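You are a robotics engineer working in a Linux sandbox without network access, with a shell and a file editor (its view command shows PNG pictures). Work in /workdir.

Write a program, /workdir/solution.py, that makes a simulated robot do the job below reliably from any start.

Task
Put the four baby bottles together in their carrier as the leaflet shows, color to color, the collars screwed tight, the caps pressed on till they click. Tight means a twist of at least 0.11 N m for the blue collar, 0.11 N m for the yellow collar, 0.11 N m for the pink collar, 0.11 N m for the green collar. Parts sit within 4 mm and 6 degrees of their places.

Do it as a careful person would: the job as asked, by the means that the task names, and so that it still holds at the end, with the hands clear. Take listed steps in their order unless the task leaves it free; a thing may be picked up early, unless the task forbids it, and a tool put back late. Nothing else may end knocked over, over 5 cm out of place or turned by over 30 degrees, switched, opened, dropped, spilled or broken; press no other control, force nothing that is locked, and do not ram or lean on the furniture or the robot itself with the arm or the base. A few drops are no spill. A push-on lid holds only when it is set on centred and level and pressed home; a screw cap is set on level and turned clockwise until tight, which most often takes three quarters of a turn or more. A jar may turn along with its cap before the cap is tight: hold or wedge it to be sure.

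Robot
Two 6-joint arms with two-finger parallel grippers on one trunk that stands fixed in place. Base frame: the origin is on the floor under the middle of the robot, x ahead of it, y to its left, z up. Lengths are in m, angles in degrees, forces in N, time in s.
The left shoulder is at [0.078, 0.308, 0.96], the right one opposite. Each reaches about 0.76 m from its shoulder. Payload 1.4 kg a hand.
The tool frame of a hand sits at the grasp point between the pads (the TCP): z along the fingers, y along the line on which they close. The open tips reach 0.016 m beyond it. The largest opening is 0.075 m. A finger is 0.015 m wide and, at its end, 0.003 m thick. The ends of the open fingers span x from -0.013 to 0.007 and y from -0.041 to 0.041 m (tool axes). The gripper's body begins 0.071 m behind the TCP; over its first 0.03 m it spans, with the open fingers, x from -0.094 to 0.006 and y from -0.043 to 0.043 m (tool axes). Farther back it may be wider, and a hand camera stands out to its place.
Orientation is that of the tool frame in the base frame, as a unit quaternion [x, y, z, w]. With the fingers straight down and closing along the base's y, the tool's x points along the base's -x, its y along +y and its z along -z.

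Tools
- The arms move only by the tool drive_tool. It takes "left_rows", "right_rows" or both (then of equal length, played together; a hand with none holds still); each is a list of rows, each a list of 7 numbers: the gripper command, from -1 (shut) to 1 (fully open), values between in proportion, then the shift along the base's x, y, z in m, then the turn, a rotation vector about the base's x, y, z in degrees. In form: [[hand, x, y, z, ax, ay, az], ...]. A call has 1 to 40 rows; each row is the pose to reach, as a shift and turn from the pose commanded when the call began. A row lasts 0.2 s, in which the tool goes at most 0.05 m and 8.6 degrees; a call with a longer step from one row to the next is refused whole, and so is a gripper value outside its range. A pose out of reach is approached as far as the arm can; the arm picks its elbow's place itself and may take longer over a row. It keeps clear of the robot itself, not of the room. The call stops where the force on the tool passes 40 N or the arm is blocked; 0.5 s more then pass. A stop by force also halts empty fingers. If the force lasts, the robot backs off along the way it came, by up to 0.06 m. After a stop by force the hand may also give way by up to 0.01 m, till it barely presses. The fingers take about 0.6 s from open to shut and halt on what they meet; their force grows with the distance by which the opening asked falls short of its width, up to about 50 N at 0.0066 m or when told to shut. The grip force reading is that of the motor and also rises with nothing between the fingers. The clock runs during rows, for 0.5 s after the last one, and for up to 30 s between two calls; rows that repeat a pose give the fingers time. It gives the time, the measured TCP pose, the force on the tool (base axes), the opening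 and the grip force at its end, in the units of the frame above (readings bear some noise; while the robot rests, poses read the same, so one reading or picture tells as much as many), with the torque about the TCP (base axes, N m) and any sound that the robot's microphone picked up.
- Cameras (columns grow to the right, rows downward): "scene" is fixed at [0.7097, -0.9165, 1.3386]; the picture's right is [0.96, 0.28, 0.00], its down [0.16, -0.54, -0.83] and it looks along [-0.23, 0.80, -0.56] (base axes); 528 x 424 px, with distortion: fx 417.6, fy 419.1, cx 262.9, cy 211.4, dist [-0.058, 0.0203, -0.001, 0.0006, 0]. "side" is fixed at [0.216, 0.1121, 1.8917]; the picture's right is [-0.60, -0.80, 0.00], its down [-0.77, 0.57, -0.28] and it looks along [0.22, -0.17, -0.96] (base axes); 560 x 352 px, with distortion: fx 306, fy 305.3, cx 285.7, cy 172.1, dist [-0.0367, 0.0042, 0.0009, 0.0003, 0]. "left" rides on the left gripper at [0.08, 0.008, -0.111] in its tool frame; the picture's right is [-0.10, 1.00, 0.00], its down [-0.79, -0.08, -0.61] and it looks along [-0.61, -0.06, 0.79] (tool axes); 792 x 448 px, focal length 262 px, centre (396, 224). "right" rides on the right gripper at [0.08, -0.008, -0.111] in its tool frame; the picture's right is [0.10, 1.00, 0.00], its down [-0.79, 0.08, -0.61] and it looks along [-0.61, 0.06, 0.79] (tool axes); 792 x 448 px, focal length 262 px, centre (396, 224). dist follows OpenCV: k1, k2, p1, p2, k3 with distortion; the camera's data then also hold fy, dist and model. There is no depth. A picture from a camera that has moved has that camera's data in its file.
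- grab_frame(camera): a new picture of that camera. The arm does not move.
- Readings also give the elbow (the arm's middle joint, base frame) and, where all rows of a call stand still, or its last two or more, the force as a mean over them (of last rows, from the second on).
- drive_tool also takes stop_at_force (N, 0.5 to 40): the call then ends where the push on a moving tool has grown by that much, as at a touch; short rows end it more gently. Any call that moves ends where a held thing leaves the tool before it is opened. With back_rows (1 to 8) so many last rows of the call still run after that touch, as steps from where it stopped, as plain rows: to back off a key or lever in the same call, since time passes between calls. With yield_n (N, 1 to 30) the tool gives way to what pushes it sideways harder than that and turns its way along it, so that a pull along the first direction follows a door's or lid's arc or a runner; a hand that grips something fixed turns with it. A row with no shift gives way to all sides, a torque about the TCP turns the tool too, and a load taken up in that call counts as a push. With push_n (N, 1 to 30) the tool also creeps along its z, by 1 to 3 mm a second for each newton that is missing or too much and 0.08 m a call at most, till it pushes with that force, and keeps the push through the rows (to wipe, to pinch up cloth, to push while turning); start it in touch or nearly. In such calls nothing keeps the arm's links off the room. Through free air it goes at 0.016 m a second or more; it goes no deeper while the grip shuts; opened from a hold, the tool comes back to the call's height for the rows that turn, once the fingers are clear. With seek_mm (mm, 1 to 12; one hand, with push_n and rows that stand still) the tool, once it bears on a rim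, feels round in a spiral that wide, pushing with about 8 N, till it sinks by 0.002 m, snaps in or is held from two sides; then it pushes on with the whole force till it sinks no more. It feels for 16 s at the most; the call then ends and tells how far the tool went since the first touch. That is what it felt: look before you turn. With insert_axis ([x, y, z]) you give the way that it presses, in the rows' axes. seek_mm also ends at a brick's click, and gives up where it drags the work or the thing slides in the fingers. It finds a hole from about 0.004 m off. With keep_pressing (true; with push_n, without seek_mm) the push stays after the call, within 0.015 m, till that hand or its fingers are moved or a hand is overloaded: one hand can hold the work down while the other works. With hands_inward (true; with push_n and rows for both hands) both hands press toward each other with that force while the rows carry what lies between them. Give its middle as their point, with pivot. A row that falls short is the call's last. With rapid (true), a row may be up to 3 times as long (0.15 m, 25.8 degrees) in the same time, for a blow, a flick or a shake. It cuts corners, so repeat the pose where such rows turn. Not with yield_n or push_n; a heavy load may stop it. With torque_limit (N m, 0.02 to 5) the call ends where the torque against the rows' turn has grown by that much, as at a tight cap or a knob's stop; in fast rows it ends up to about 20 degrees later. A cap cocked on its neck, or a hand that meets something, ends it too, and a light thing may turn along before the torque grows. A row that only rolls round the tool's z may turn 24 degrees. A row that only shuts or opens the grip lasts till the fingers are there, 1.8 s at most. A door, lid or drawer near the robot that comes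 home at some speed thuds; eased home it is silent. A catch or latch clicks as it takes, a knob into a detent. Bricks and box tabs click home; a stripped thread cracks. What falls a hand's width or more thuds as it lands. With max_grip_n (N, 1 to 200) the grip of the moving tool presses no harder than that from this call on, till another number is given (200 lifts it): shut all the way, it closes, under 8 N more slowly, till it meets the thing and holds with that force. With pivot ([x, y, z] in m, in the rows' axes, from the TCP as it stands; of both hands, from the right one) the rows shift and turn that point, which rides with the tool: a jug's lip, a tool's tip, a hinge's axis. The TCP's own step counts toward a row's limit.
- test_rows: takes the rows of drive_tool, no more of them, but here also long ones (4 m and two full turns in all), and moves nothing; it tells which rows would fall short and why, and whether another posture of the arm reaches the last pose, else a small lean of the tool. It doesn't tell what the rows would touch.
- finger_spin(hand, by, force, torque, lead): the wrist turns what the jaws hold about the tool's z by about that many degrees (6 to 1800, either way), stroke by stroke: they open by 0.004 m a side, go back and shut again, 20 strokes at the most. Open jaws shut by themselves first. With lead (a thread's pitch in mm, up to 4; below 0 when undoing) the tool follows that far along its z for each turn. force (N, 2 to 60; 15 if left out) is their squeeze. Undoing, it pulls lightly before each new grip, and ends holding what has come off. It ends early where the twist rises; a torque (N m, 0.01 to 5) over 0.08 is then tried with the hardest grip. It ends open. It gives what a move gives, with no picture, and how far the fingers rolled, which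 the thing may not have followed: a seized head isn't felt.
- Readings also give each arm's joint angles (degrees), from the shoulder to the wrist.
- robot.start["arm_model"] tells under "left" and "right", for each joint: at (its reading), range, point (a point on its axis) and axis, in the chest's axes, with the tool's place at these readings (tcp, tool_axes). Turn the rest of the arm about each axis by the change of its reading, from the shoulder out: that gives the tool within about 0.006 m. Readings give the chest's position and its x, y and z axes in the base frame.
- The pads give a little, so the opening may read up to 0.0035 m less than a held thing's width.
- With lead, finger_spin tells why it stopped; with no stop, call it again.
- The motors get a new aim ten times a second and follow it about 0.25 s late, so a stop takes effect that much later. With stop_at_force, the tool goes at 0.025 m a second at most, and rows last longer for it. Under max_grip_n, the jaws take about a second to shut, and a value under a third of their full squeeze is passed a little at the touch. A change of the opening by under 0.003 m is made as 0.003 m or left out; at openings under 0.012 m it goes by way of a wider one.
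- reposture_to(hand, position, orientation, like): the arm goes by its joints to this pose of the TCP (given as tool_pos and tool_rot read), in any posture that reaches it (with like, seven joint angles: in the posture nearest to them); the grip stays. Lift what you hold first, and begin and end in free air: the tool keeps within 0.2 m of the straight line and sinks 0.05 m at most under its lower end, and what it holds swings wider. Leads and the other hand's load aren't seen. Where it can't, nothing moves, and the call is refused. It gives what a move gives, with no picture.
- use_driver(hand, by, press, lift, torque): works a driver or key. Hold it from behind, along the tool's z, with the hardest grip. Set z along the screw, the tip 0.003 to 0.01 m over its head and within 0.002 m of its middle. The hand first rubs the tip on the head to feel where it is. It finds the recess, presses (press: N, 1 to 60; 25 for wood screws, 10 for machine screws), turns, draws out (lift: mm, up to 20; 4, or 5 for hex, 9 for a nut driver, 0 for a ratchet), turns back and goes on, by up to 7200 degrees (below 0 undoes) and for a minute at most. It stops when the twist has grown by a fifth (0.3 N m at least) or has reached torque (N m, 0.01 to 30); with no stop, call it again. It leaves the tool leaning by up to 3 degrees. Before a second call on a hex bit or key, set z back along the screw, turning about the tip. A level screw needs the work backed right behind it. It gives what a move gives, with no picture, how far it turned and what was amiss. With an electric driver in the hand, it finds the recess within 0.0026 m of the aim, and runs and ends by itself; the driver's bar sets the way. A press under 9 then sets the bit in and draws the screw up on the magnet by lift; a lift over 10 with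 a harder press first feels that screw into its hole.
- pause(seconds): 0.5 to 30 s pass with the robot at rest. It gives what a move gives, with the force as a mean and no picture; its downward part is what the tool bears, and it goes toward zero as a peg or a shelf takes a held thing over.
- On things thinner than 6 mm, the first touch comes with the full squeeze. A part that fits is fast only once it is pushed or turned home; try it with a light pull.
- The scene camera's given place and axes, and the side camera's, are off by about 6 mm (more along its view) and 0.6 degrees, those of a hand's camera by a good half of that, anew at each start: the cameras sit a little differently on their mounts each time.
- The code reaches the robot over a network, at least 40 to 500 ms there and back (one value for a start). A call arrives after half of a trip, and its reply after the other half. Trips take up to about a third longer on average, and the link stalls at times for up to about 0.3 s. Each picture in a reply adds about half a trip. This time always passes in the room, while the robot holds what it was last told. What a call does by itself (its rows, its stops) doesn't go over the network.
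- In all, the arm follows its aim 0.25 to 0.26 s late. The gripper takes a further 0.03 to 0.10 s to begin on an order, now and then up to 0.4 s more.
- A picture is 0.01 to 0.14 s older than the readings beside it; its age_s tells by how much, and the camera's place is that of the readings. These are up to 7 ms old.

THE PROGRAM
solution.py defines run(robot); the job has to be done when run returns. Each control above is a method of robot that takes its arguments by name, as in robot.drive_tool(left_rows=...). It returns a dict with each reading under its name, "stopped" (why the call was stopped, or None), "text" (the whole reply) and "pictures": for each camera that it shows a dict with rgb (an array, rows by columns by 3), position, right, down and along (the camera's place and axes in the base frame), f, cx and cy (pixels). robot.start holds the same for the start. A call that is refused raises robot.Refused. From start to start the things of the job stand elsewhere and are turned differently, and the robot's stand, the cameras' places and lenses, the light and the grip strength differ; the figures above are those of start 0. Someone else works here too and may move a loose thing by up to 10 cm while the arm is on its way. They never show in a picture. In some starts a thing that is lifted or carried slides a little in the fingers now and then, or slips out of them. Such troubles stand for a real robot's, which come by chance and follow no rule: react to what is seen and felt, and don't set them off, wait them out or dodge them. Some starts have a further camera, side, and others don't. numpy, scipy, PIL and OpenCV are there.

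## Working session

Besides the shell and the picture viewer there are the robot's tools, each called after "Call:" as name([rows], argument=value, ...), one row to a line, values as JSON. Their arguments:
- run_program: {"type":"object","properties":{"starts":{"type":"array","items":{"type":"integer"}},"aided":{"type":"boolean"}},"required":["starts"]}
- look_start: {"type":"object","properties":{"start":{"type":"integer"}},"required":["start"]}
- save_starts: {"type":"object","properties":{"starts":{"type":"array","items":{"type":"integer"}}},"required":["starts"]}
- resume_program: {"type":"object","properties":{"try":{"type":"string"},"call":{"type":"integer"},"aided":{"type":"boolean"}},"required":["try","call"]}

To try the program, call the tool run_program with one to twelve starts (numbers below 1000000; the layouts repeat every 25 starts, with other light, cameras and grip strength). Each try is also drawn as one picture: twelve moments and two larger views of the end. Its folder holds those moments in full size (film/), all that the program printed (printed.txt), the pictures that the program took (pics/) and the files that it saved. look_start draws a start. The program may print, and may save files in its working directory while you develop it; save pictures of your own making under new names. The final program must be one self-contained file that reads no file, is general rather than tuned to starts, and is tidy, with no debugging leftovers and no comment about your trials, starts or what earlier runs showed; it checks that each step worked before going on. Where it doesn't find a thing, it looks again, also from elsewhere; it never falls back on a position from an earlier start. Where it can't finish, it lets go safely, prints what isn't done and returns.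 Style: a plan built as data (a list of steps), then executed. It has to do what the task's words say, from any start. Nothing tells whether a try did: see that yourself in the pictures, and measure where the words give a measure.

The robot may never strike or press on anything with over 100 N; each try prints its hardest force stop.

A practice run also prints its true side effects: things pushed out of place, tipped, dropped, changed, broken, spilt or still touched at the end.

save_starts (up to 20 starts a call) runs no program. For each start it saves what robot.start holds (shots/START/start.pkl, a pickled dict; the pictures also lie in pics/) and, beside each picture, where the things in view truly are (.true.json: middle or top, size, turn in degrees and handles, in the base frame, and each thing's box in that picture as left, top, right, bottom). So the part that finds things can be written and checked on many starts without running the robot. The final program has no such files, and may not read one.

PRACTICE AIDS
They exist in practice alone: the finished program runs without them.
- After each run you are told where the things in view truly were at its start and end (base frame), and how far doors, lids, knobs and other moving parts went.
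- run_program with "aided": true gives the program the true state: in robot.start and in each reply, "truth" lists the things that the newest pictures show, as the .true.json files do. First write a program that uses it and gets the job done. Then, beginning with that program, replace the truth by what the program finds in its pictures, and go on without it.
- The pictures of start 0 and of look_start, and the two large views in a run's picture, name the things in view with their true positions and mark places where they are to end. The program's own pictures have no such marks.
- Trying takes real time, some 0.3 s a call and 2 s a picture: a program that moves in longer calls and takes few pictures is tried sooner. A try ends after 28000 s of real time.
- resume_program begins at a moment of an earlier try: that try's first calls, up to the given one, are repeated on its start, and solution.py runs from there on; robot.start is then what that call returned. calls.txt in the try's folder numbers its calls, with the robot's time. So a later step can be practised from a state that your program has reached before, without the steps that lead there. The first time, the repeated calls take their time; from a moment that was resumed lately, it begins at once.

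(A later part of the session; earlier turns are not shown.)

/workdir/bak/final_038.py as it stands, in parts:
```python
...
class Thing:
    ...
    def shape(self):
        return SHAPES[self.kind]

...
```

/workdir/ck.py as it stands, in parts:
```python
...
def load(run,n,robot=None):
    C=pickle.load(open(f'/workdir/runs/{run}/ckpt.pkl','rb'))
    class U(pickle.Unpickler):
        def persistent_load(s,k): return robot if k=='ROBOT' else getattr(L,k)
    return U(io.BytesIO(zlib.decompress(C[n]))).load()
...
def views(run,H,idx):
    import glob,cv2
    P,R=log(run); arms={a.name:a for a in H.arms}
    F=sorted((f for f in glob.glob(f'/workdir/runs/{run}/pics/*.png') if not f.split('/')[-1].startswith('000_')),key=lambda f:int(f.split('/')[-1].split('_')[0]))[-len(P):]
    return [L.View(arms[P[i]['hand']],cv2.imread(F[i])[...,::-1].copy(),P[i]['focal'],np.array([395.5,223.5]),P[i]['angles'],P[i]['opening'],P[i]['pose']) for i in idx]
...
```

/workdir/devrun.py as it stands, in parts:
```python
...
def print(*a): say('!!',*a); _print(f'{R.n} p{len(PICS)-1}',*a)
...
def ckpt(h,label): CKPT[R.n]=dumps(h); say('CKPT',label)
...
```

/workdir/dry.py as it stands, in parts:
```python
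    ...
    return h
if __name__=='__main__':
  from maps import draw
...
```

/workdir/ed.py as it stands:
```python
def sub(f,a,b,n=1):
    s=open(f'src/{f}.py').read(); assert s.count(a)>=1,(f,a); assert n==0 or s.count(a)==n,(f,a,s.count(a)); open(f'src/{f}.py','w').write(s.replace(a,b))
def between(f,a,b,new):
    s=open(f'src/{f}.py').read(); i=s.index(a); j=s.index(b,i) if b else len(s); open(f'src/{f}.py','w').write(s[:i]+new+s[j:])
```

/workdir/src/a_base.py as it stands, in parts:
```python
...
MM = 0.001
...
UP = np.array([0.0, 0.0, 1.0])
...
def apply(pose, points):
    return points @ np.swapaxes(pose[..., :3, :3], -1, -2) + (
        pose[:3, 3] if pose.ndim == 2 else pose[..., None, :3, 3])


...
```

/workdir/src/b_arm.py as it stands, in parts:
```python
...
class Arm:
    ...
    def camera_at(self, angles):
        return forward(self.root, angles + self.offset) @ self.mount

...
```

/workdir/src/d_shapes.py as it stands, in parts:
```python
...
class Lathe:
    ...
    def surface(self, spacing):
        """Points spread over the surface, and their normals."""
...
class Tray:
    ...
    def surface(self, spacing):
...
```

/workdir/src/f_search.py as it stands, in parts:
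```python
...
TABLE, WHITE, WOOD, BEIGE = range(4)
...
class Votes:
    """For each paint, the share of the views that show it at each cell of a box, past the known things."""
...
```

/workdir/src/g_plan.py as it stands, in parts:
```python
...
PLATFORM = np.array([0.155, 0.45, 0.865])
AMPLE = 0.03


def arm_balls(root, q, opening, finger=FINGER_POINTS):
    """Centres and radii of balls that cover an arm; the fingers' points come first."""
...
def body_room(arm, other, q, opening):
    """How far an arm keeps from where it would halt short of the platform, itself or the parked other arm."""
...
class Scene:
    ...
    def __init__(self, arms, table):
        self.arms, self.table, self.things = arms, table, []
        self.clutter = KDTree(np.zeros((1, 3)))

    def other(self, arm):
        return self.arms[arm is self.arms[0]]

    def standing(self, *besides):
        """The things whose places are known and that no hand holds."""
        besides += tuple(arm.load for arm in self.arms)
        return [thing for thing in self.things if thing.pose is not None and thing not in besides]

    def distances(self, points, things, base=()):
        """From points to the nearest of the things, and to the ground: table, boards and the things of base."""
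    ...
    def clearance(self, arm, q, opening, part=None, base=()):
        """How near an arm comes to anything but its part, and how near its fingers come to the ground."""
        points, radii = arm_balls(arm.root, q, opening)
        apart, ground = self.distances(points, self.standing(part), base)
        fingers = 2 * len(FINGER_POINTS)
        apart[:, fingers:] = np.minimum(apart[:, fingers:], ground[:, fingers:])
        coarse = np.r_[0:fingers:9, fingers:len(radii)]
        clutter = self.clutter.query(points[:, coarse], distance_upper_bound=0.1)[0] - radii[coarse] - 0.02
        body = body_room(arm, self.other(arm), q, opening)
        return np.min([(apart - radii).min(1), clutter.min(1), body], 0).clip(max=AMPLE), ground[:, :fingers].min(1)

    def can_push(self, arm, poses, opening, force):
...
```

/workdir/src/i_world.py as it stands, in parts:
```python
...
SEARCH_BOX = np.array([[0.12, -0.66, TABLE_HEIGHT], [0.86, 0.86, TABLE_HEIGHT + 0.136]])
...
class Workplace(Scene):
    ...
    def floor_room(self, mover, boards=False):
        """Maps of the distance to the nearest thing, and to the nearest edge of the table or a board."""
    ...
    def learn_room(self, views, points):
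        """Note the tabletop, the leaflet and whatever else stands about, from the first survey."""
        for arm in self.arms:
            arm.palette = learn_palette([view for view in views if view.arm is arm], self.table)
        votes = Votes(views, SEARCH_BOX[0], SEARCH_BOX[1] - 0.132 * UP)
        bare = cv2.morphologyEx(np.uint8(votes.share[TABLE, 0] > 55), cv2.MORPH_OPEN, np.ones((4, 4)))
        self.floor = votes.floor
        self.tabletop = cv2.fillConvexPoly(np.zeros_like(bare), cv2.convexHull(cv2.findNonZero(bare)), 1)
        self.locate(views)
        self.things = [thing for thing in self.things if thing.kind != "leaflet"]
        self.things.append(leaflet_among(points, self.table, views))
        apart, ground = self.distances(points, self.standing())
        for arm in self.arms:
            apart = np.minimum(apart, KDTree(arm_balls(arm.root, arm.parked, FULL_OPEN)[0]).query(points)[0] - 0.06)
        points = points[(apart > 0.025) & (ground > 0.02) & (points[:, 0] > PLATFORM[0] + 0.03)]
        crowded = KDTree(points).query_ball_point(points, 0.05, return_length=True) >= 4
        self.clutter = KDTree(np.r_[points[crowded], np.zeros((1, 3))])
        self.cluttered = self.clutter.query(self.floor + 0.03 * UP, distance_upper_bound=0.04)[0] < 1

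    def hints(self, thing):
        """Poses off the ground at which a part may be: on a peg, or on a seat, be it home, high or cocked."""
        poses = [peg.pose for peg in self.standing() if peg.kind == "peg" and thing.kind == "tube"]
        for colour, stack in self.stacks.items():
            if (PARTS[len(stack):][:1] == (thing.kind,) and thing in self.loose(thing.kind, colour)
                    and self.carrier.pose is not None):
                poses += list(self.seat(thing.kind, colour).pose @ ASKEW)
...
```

View /workdir/tmp/e2.png

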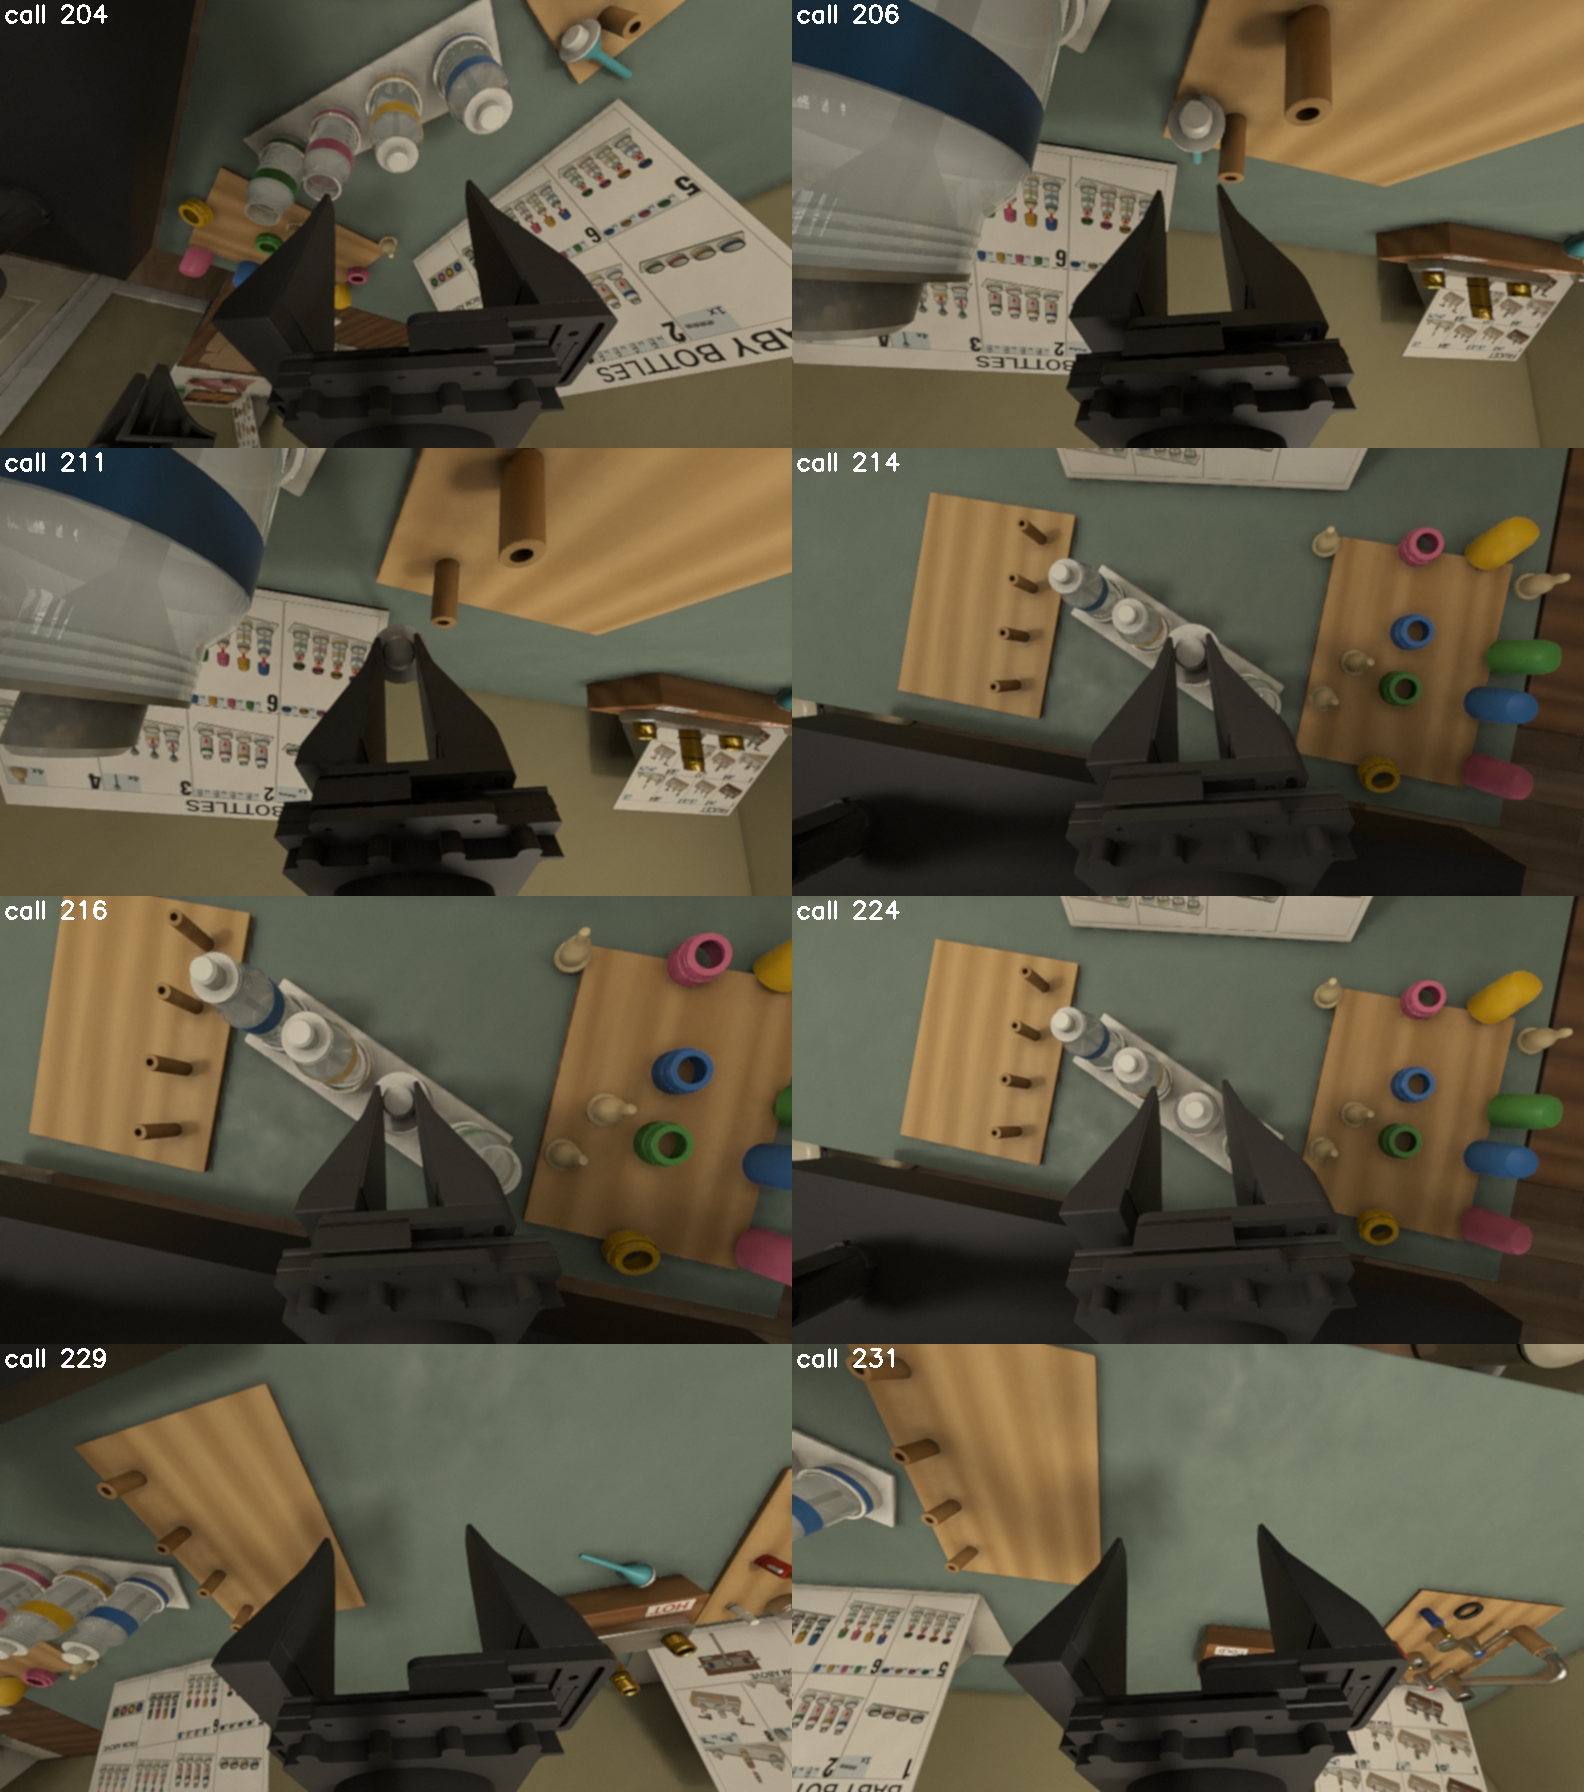

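```bash
cd /workdir; cat > solution.py <<'EOF'
def run(robot):
    print(robot.start["text"])
    for c in ("scene", "side", "left"):
        try: robot.grab_frame(camera=c)
        except robot.Refused as e: print(e)
EOF
```

```text
(no output)
```

Call:
resume_program(try="038_start323", call=226)

```text
start 323: the program ran to its end; ended at 526 s after 3 calls; force stops 1, the hardest at 40 N; side effects: none; picture: runs/039_start323/film.png
truly, at the start (base frame, m): bottle carrier middle [0.381, -0.016, 0.758], turned -139.0 degrees; blue baby bottle middle [0.22, 0.389, 0.808], turned -23.0 degrees; vent tube middle [0.539, 0.779, 0.752], turned -44.0 degrees; bottle nipple middle [0.293, -0.257, 0.77], turned -43.0 degrees; yellow baby bottle middle [0.599, 0.253, 0.766], turned 90.0 degrees; vent tube middle [0.314, 0.2, 0.806], turned 88.0 degrees; bottle nipple middle [0.351, -0.292, 0.77], turned -15.0 degrees; pink baby bottle middle [0.424, 0.492, 0.767], turned -13.0 degrees; vent tube middle [0.396, 0.238, 0.761], turned 97.0 degrees; bottle nipple middle [0.495, -0.513, 0.761], turned -99.0 degrees; green baby bottle middle [0.324, 0.377, 0.776], turned -102.0 degrees; vent tube middle [0.496, 0.177, 0.757], turned -73.0 degrees; bottle nipple middle [0.515, -0.223, 0.765], turned -83.0 degrees; blue collar middle [0.405, -0.359, 0.758], turned 88.0 degrees; blue bottle cap middle [0.322, -0.473, 0.774], turned -4.0 degrees; yellow collar middle [0.199, -0.348, 0.757], turned 63.0 degrees
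truly, at the end (base frame, m): bottle carrier middle [0.331, -0.034, 0.758], turned -115.0 degrees; blue baby bottle middle [0.383, 0.078, 0.809], turned -68.0 degrees; vent tube middle [0.539, 0.779, 0.752], turned -44.0 degrees; bottle nipple middle [0.293, -0.257, 0.77], turned -43.0 degrees; yellow baby bottle middle [0.35, 0.003, 0.809], turned 131.0 degrees; vent tube middle [0.382, 0.079, 0.825], turned 73.0 degrees; bottle nipple middle [0.351, -0.292, 0.77], turned -15.0 degrees; pink baby bottle middle [0.315, -0.072, 0.809], turned 148.0 degrees; vent tube middle [0.351, 0.004, 0.825], turned 62.0 degrees; bottle nipple middle [0.495, -0.513, 0.761], turned -99.0 degrees; green baby bottle middle [0.28, -0.146, 0.809], turned -116.0 degrees; vent tube middle [0.316, -0.072, 0.825], turned 106.0 degrees; bottle nipple middle [0.515, -0.223, 0.765], turned -83.0 degrees; blue collar middle [0.405, -0.359, 0.758], turned 88.0 degrees; blue bottle cap middle [0.322, -0.473, 0.774], turned -4.0 degrees; yellow collar middle [0.199, -0.348, 0.757], turned 63.0 degrees
time_s: 523.5
left_tool_pos: [0.5753, 0.6722, 0.8212]
left_tool_rot: [-0.3, 0.87, 0.204, 0.335]
left_ft_force: [0.3, 1.3, 0.5]
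left_moment: [0.0, -0.01, 0.01]
left_gripper_width: 0.0241
left_grasp_force: 0.1
left_joint angles: [-32.5, 62.8, 0.0, 54.8, 17.7, 102.8, 0.3]
left_elbow: [0.275, 0.437, 1.08]
right_tool_pos: [0.2495, -0.4206, 0.9883]
right_tool_rot: [0.133, 0.991, -0.023, -0.016]
right_ft_force: [0.2, -0.6, -0.7]
right_moment: [-0.02, -0.02, -0.02]
right_gripper_width: 0.0689
right_grasp_force: 0.0
right_joint angles: [-27.8, -0.4, 0.0, 103.5, 77.8, 93.1, -12.5]
right_elbow: [0.076, -0.308, 1.224]
left joints allow a turn about the tool's z of: [120.0, -120.0]
chest position: [-0.0001, -0.0001, 0.96]
chest axes: [[1.0, 0.0001, 0.0], [-0.0001, 1.0, 0.0], [0.0, 0.0, 1.0]]
stops so far: 1, the hardest at 40 N
stopped in row 8 (left hand): the force on the tool passed its limit at 40 N (the readings are from after the stop); the commanded pose is now the measured one
```

```bash
cd /workdir; cp bak/final_038.py solution.py; ls runs/039_start323/pics; python - <<'EOF'
import glob,cv2,numpy as np,os
fs=sorted(f for f in glob.glob('runs/039_start323/pics/*.png'))[-3:]
print(fs)
ims=[cv2.imread(f) for f in fs]
ims=[cv2.resize(i,(int(i.shape[1]*560/i.shape[0]),560),interpolation=cv2.INTER_CUBIC) for i in ims]
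W=max(ims[0].shape[1]+ims[1].shape[1],ims[2].shape[1])
a=np.hstack(ims[:2]); pad=lambda x:np.pad(x,((0,0),(0,W-x.shape[1]),(0,0)))
cv2.imwrite('tmp/e2.png',np.vstack([pad(a),pad(ims[2])]))
EOF
```

```text
267_scene.json
267_scene.png
268_side.json
268_side.png
269_left.json
269_left.png
['runs/039_start323/pics/267_scene.png', 'runs/039_start323/pics/268_side.png', 'runs/039_start323/pics/269_left.png']
```

View /workdir/tmp/e2.png

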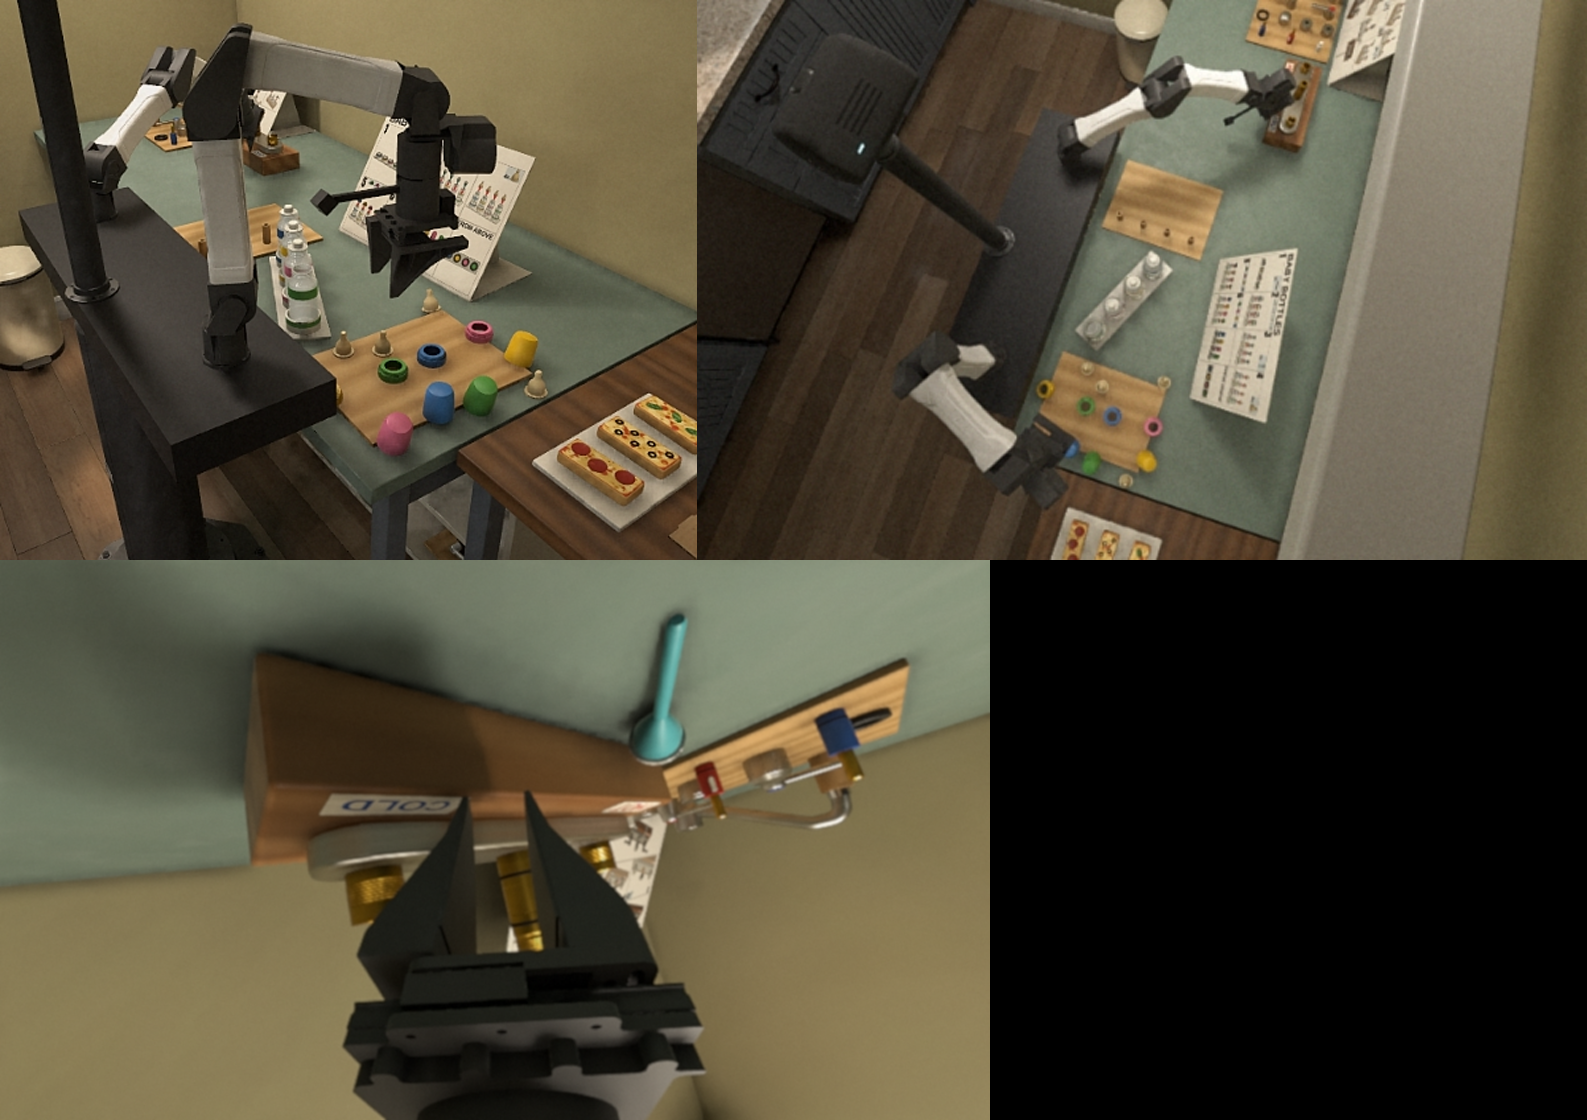

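```bash
cd /workdir; cat > t72.py <<'EOF'
from ck import *
from lib import *
import cv2,glob
tiles=[]
for run in sys.argv[1:]:
    C=sorted(pickle.load(open(f'runs/{run}/ckpt.pkl','rb'))); H=load(run,C[0]); W=H.world; V=views(run,H,range(28))
    votes=Votes(V,SEARCH_BOX[0],SEARCH_BOX[1]-0.132*UP,W.standing())
    sh=votes.share[TABLE,0]; im=np.dstack([np.uint8(sh*2.5)]*3); im[W.tabletop==0]//=3
    im=cv2.resize(im,None,fx=2,fy=2,interpolation=cv2.INTER_NEAREST)
    px=lambda p:np.round((p-W.floor[0,0])[:,:2]/0.002).astype(np.int32)
    for t in W.standing():
        cv2.drawContours(im,[cv2.convexHull(px(apply(t.pose,t.shape.surface(6*MM)[0])))],0,(0,200,0),1)
    for p in px(W.clutter.data):
        if abs(p).max()<5000: cv2.circle(im,tuple(map(int,p)),2,(0,0,255),-1)
    im=im[::-1].copy(); cv2.putText(im,run[-3:],(4,20),0,.7,(0,255,255),2); tiles.append(im)
n=4; cv2.imwrite('tmp/e2.png',np.vstack([np.hstack(tiles[i:i+n]) for i in range(0,len(tiles),n)]))
EOF
export OMP_NUM_THREADS=1; python t72.py 037_start{223,221,222,224,244,225,238,241}
```

```text
(no output)
```

View /workdir/tmp/e2.png

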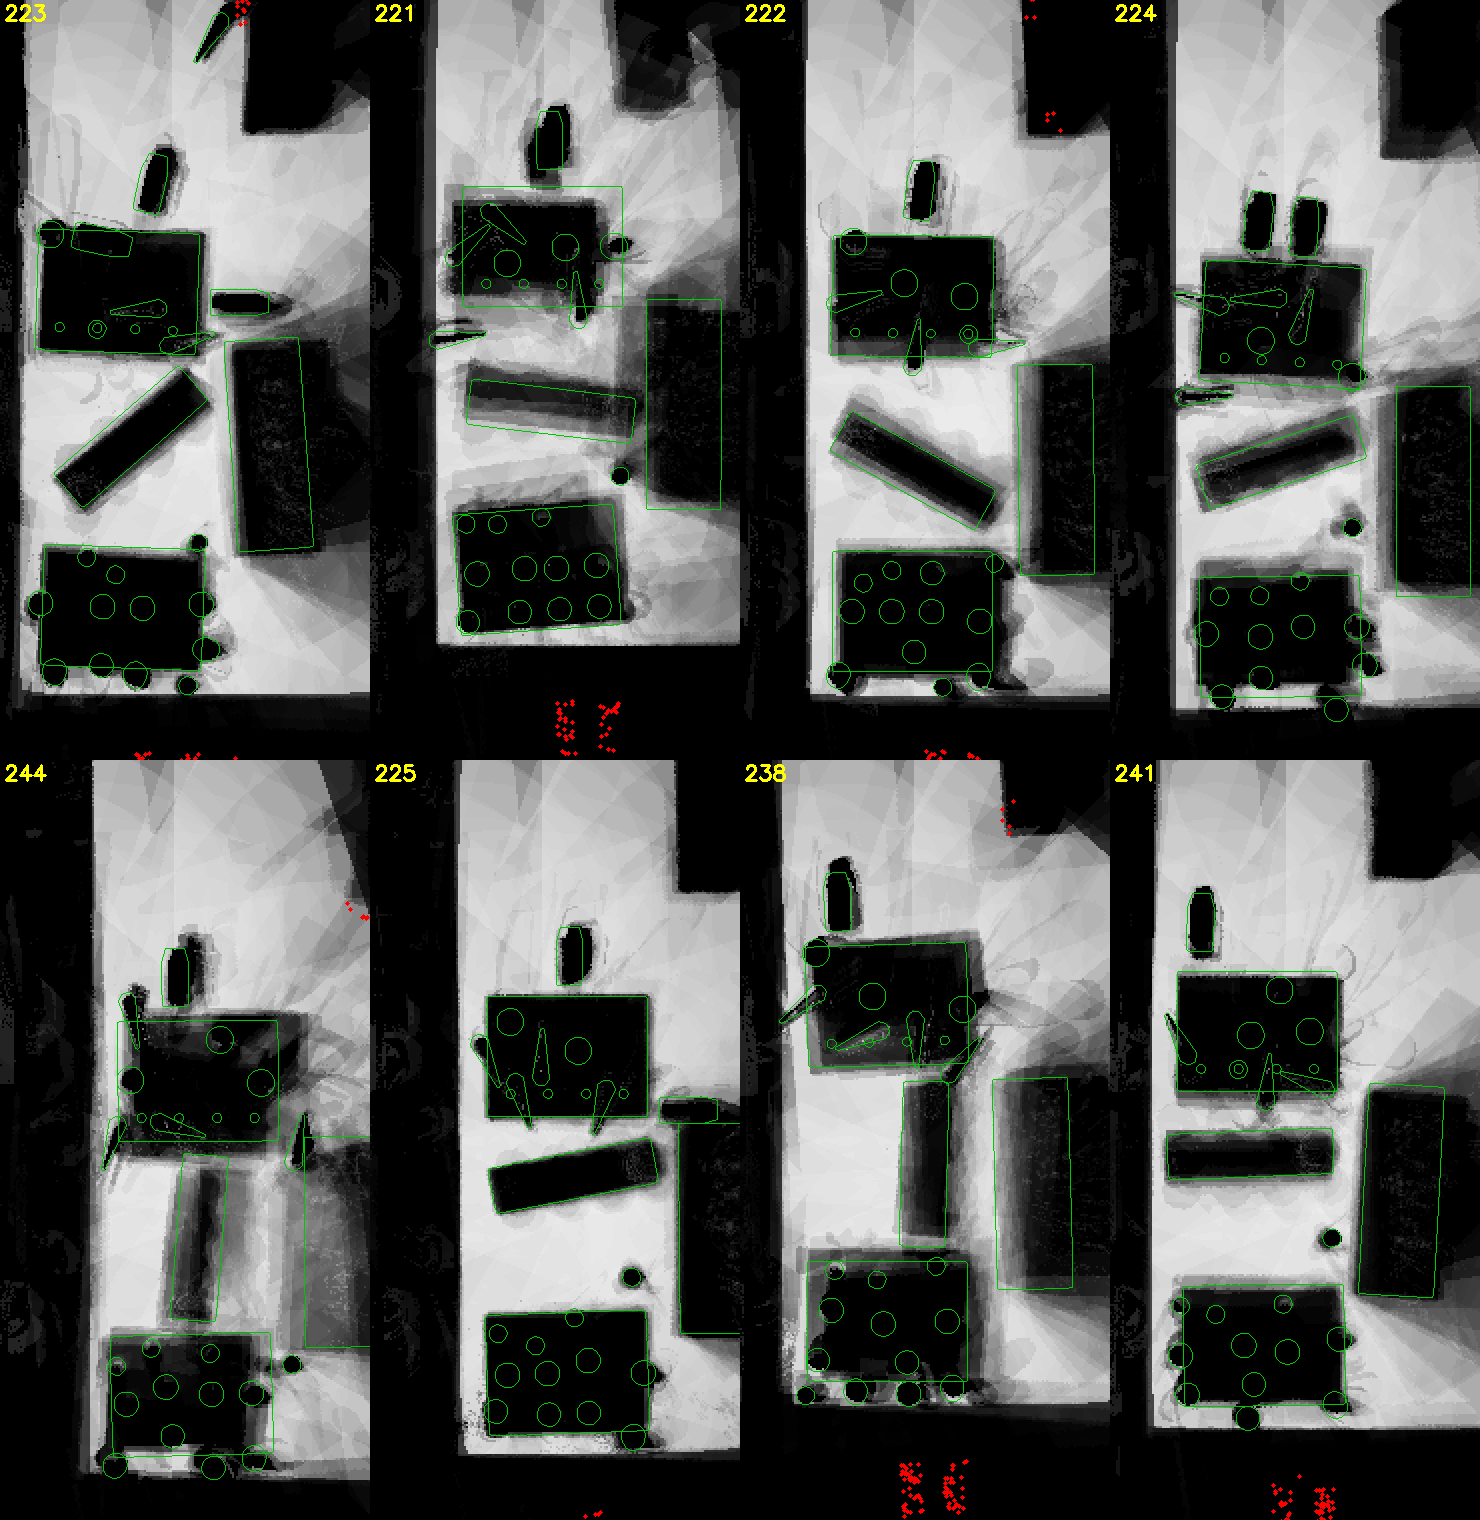

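```bash
cd /workdir; python - <<'EOF'
import json,numpy as np
j=json.load(open('runs/039_start323/pics/269_left.json'))
def ray(u,v): d=np.array(j['along'])+np.array(j['right'])*(u*.8-j['cx'])/j['f']+np.array(j['down'])*((v-560)*.8-j['cy'])/j['f']; return d/np.linalg.norm(d)
e=np.array(j['position']); r=ray(258,655); b=e+r*(0.74-e[2])/r[2]; r=ray(262,787); t=e+r*np.hypot(*(b-e)[:2])/np.hypot(*r[:2]); print(b,t)
EOF
cat > p43.py <<'EOF'
from ed import *
sub('g_plan','''AMPLE = 0.03
''','''AMPLE = 0.03
# The room over floor that something unknown covers: enough for a grasp, but for a route only as a last resort.
SCANT = 0.009
''')
sub('g_plan','''        self.clutter = KDTree(np.zeros((1, 3)))
''','''        self.clutter = self.unknown = KDTree(np.zeros((1, 3)))
''')
sub('g_plan','''        clutter = self.clutter.query(points[:, coarse], distance_upper_bound=0.1)[0] - radii[coarse] - 0.02
        body = body_room(arm, self.other(arm), q, opening)
        return np.min([(apart - radii).min(1), clutter.min(1), body], 0).clip(max=AMPLE), ground[:, :fingers].min(1)
''','''        clutter, unknown = ((tree.query(points[:, coarse], distance_upper_bound=0.1)[0] - radii[coarse]).min(1) - 0.02
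                            for tree in (self.clutter, self.unknown))
        rooms = (apart - radii).min(1), clutter, unknown.clip(SCANT), body_room(arm, self.other(arm), q, opening)
        return np.min(rooms, 0).clip(max=AMPLE), ground[:, :fingers].min(1)
''')
sub('i_world','''        self.cluttered = self.clutter.query(self.floor + 0.03 * UP, distance_upper_bound=0.04)[0] < 1
''','''        self.cluttered = self.clutter.query(self.floor + 0.03 * UP, distance_upper_bound=0.04)[0] < 1
        self.note_unknown(votes.share[TABLE, 0] < 30)

    def note_unknown(self, covered):
        """Take wide patches of the tabletop that no known thing covers for something a hand's width high."""
        extent = cv2.rectangle(np.zeros_like(self.tabletop), cv2.boundingRect(self.tabletop), 1, cv2.FILLED)
        covered &= (cv2.erode(extent, np.ones((25, 25))) > 0) & (np.minimum(*self.floor_room(None, True)) > 0.02)
''')
EOF
echo
```

```text
[0.6017986 0.5999836 0.74     ] [0.60222078 0.59579322 0.79203839]
```

```bash
cd /workdir; python - <<'EOF'
s=open('p43.py').read()
i=s.index('        self.note_unknown(')
s=s[:i]+'''        self.unknown = self.unknown_things(votes.share[TABLE, 0] < 30)

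    def unknown_things(self, covered):
        """Points up to a hand's width over the wide patches of the tabletop that no known thing covers."""
        extent = cv2.rectangle(np.zeros_like(self.tabletop), cv2.boundingRect(self.tabletop), 1, cv2.FILLED)
        apart, ground = self.distances(self.floor + 0.03 * UP, self.standing(*self.parts))
        covered &= (cv2.erode(extent, np.ones((25, 25))) > 0) & (apart > 0.04) & (ground > 0.029)
        patches = self.floor[::3, ::3][cv2.morphologyEx(np.uint8(covered), cv2.MORPH_OPEN, np.ones((17, 17)))[::3, ::3] > 0]
        return KDTree(np.concatenate([np.zeros((1, 3))] + [patches + height * UP for height in (0.02, 0.05, 0.08)]))
\'\'\')
'''
s=s.replace('''        patches = self.floor[::3, ::3][cv2.morphologyEx(np.uint8(covered), cv2.MORPH_OPEN, np.ones((17, 17)))[::3, ::3] > 0]
''','''        wide = cv2.morphologyEx(np.uint8(covered), cv2.MORPH_OPEN, np.ones((17, 17))) > 0
        patches = self.floor[::3, ::3][wide[::3, ::3]]
''')
open('p43.py','w').write(s)
EOF
python p43.py; cat > t72.py <<'EOF'
from ck import *
from lib import *
import cv2,glob
def room(run,H):
    C=sorted(pickle.load(open(f'runs/{run}/ckpt.pkl','rb'))); H0=load(run,C[0]); W=H0.world; V=views(run,H0,range(28))
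    for v in V: v.pose=v.arm.camera_at(v.angles)
    votes=Votes(V,SEARCH_BOX[0],SEARCH_BOX[1]-0.132*UP)
    return W,votes,W.unknown_things(votes.share[TABLE,0]<30)
if __name__=='__main__':
  tiles=[]; seen=set()
  for f in sorted(glob.glob('runs/03[2-7]_start*/ckpt.pkl'))[::-1]:
    run=f.split('/')[1]; lay=int(run.split('start')[1])%25
    if lay in seen or run.startswith('036'): continue
    seen.add(lay); W,votes,U=room(run,None)
    sh=votes.share[TABLE,0]; im=np.dstack([np.uint8(sh*2.5)]*3)
    px=lambda p:np.round((p-W.floor[0,0])[:,:2]/0.004).astype(np.int32)
    for t in W.standing():
        cv2.drawContours(im,[cv2.convexHull(px(apply(t.pose,t.shape.surface(6*MM)[0])))],0,(0,200,0),1)
    for p in px(U.data[1:]): cv2.circle(im,tuple(map(int,p)),1,(0,0,255),-1)
    im=im[::-1].copy(); cv2.putText(im,str(lay),(4,20),0,.6,(0,255,255),2); tiles.append((lay,im))
  tiles=[t for _,t in sorted(tiles,key=lambda t:t[0])]; n=8
  while len(tiles)%n: tiles.append(0*tiles[0])
  cv2.imwrite('tmp/e2.png',np.vstack([np.hstack(tiles[i:i+n]) for i in range(0,len(tiles),n)]))
EOF
export OMP_NUM_THREADS=1; python t72.py
```

```text
(no output)
```

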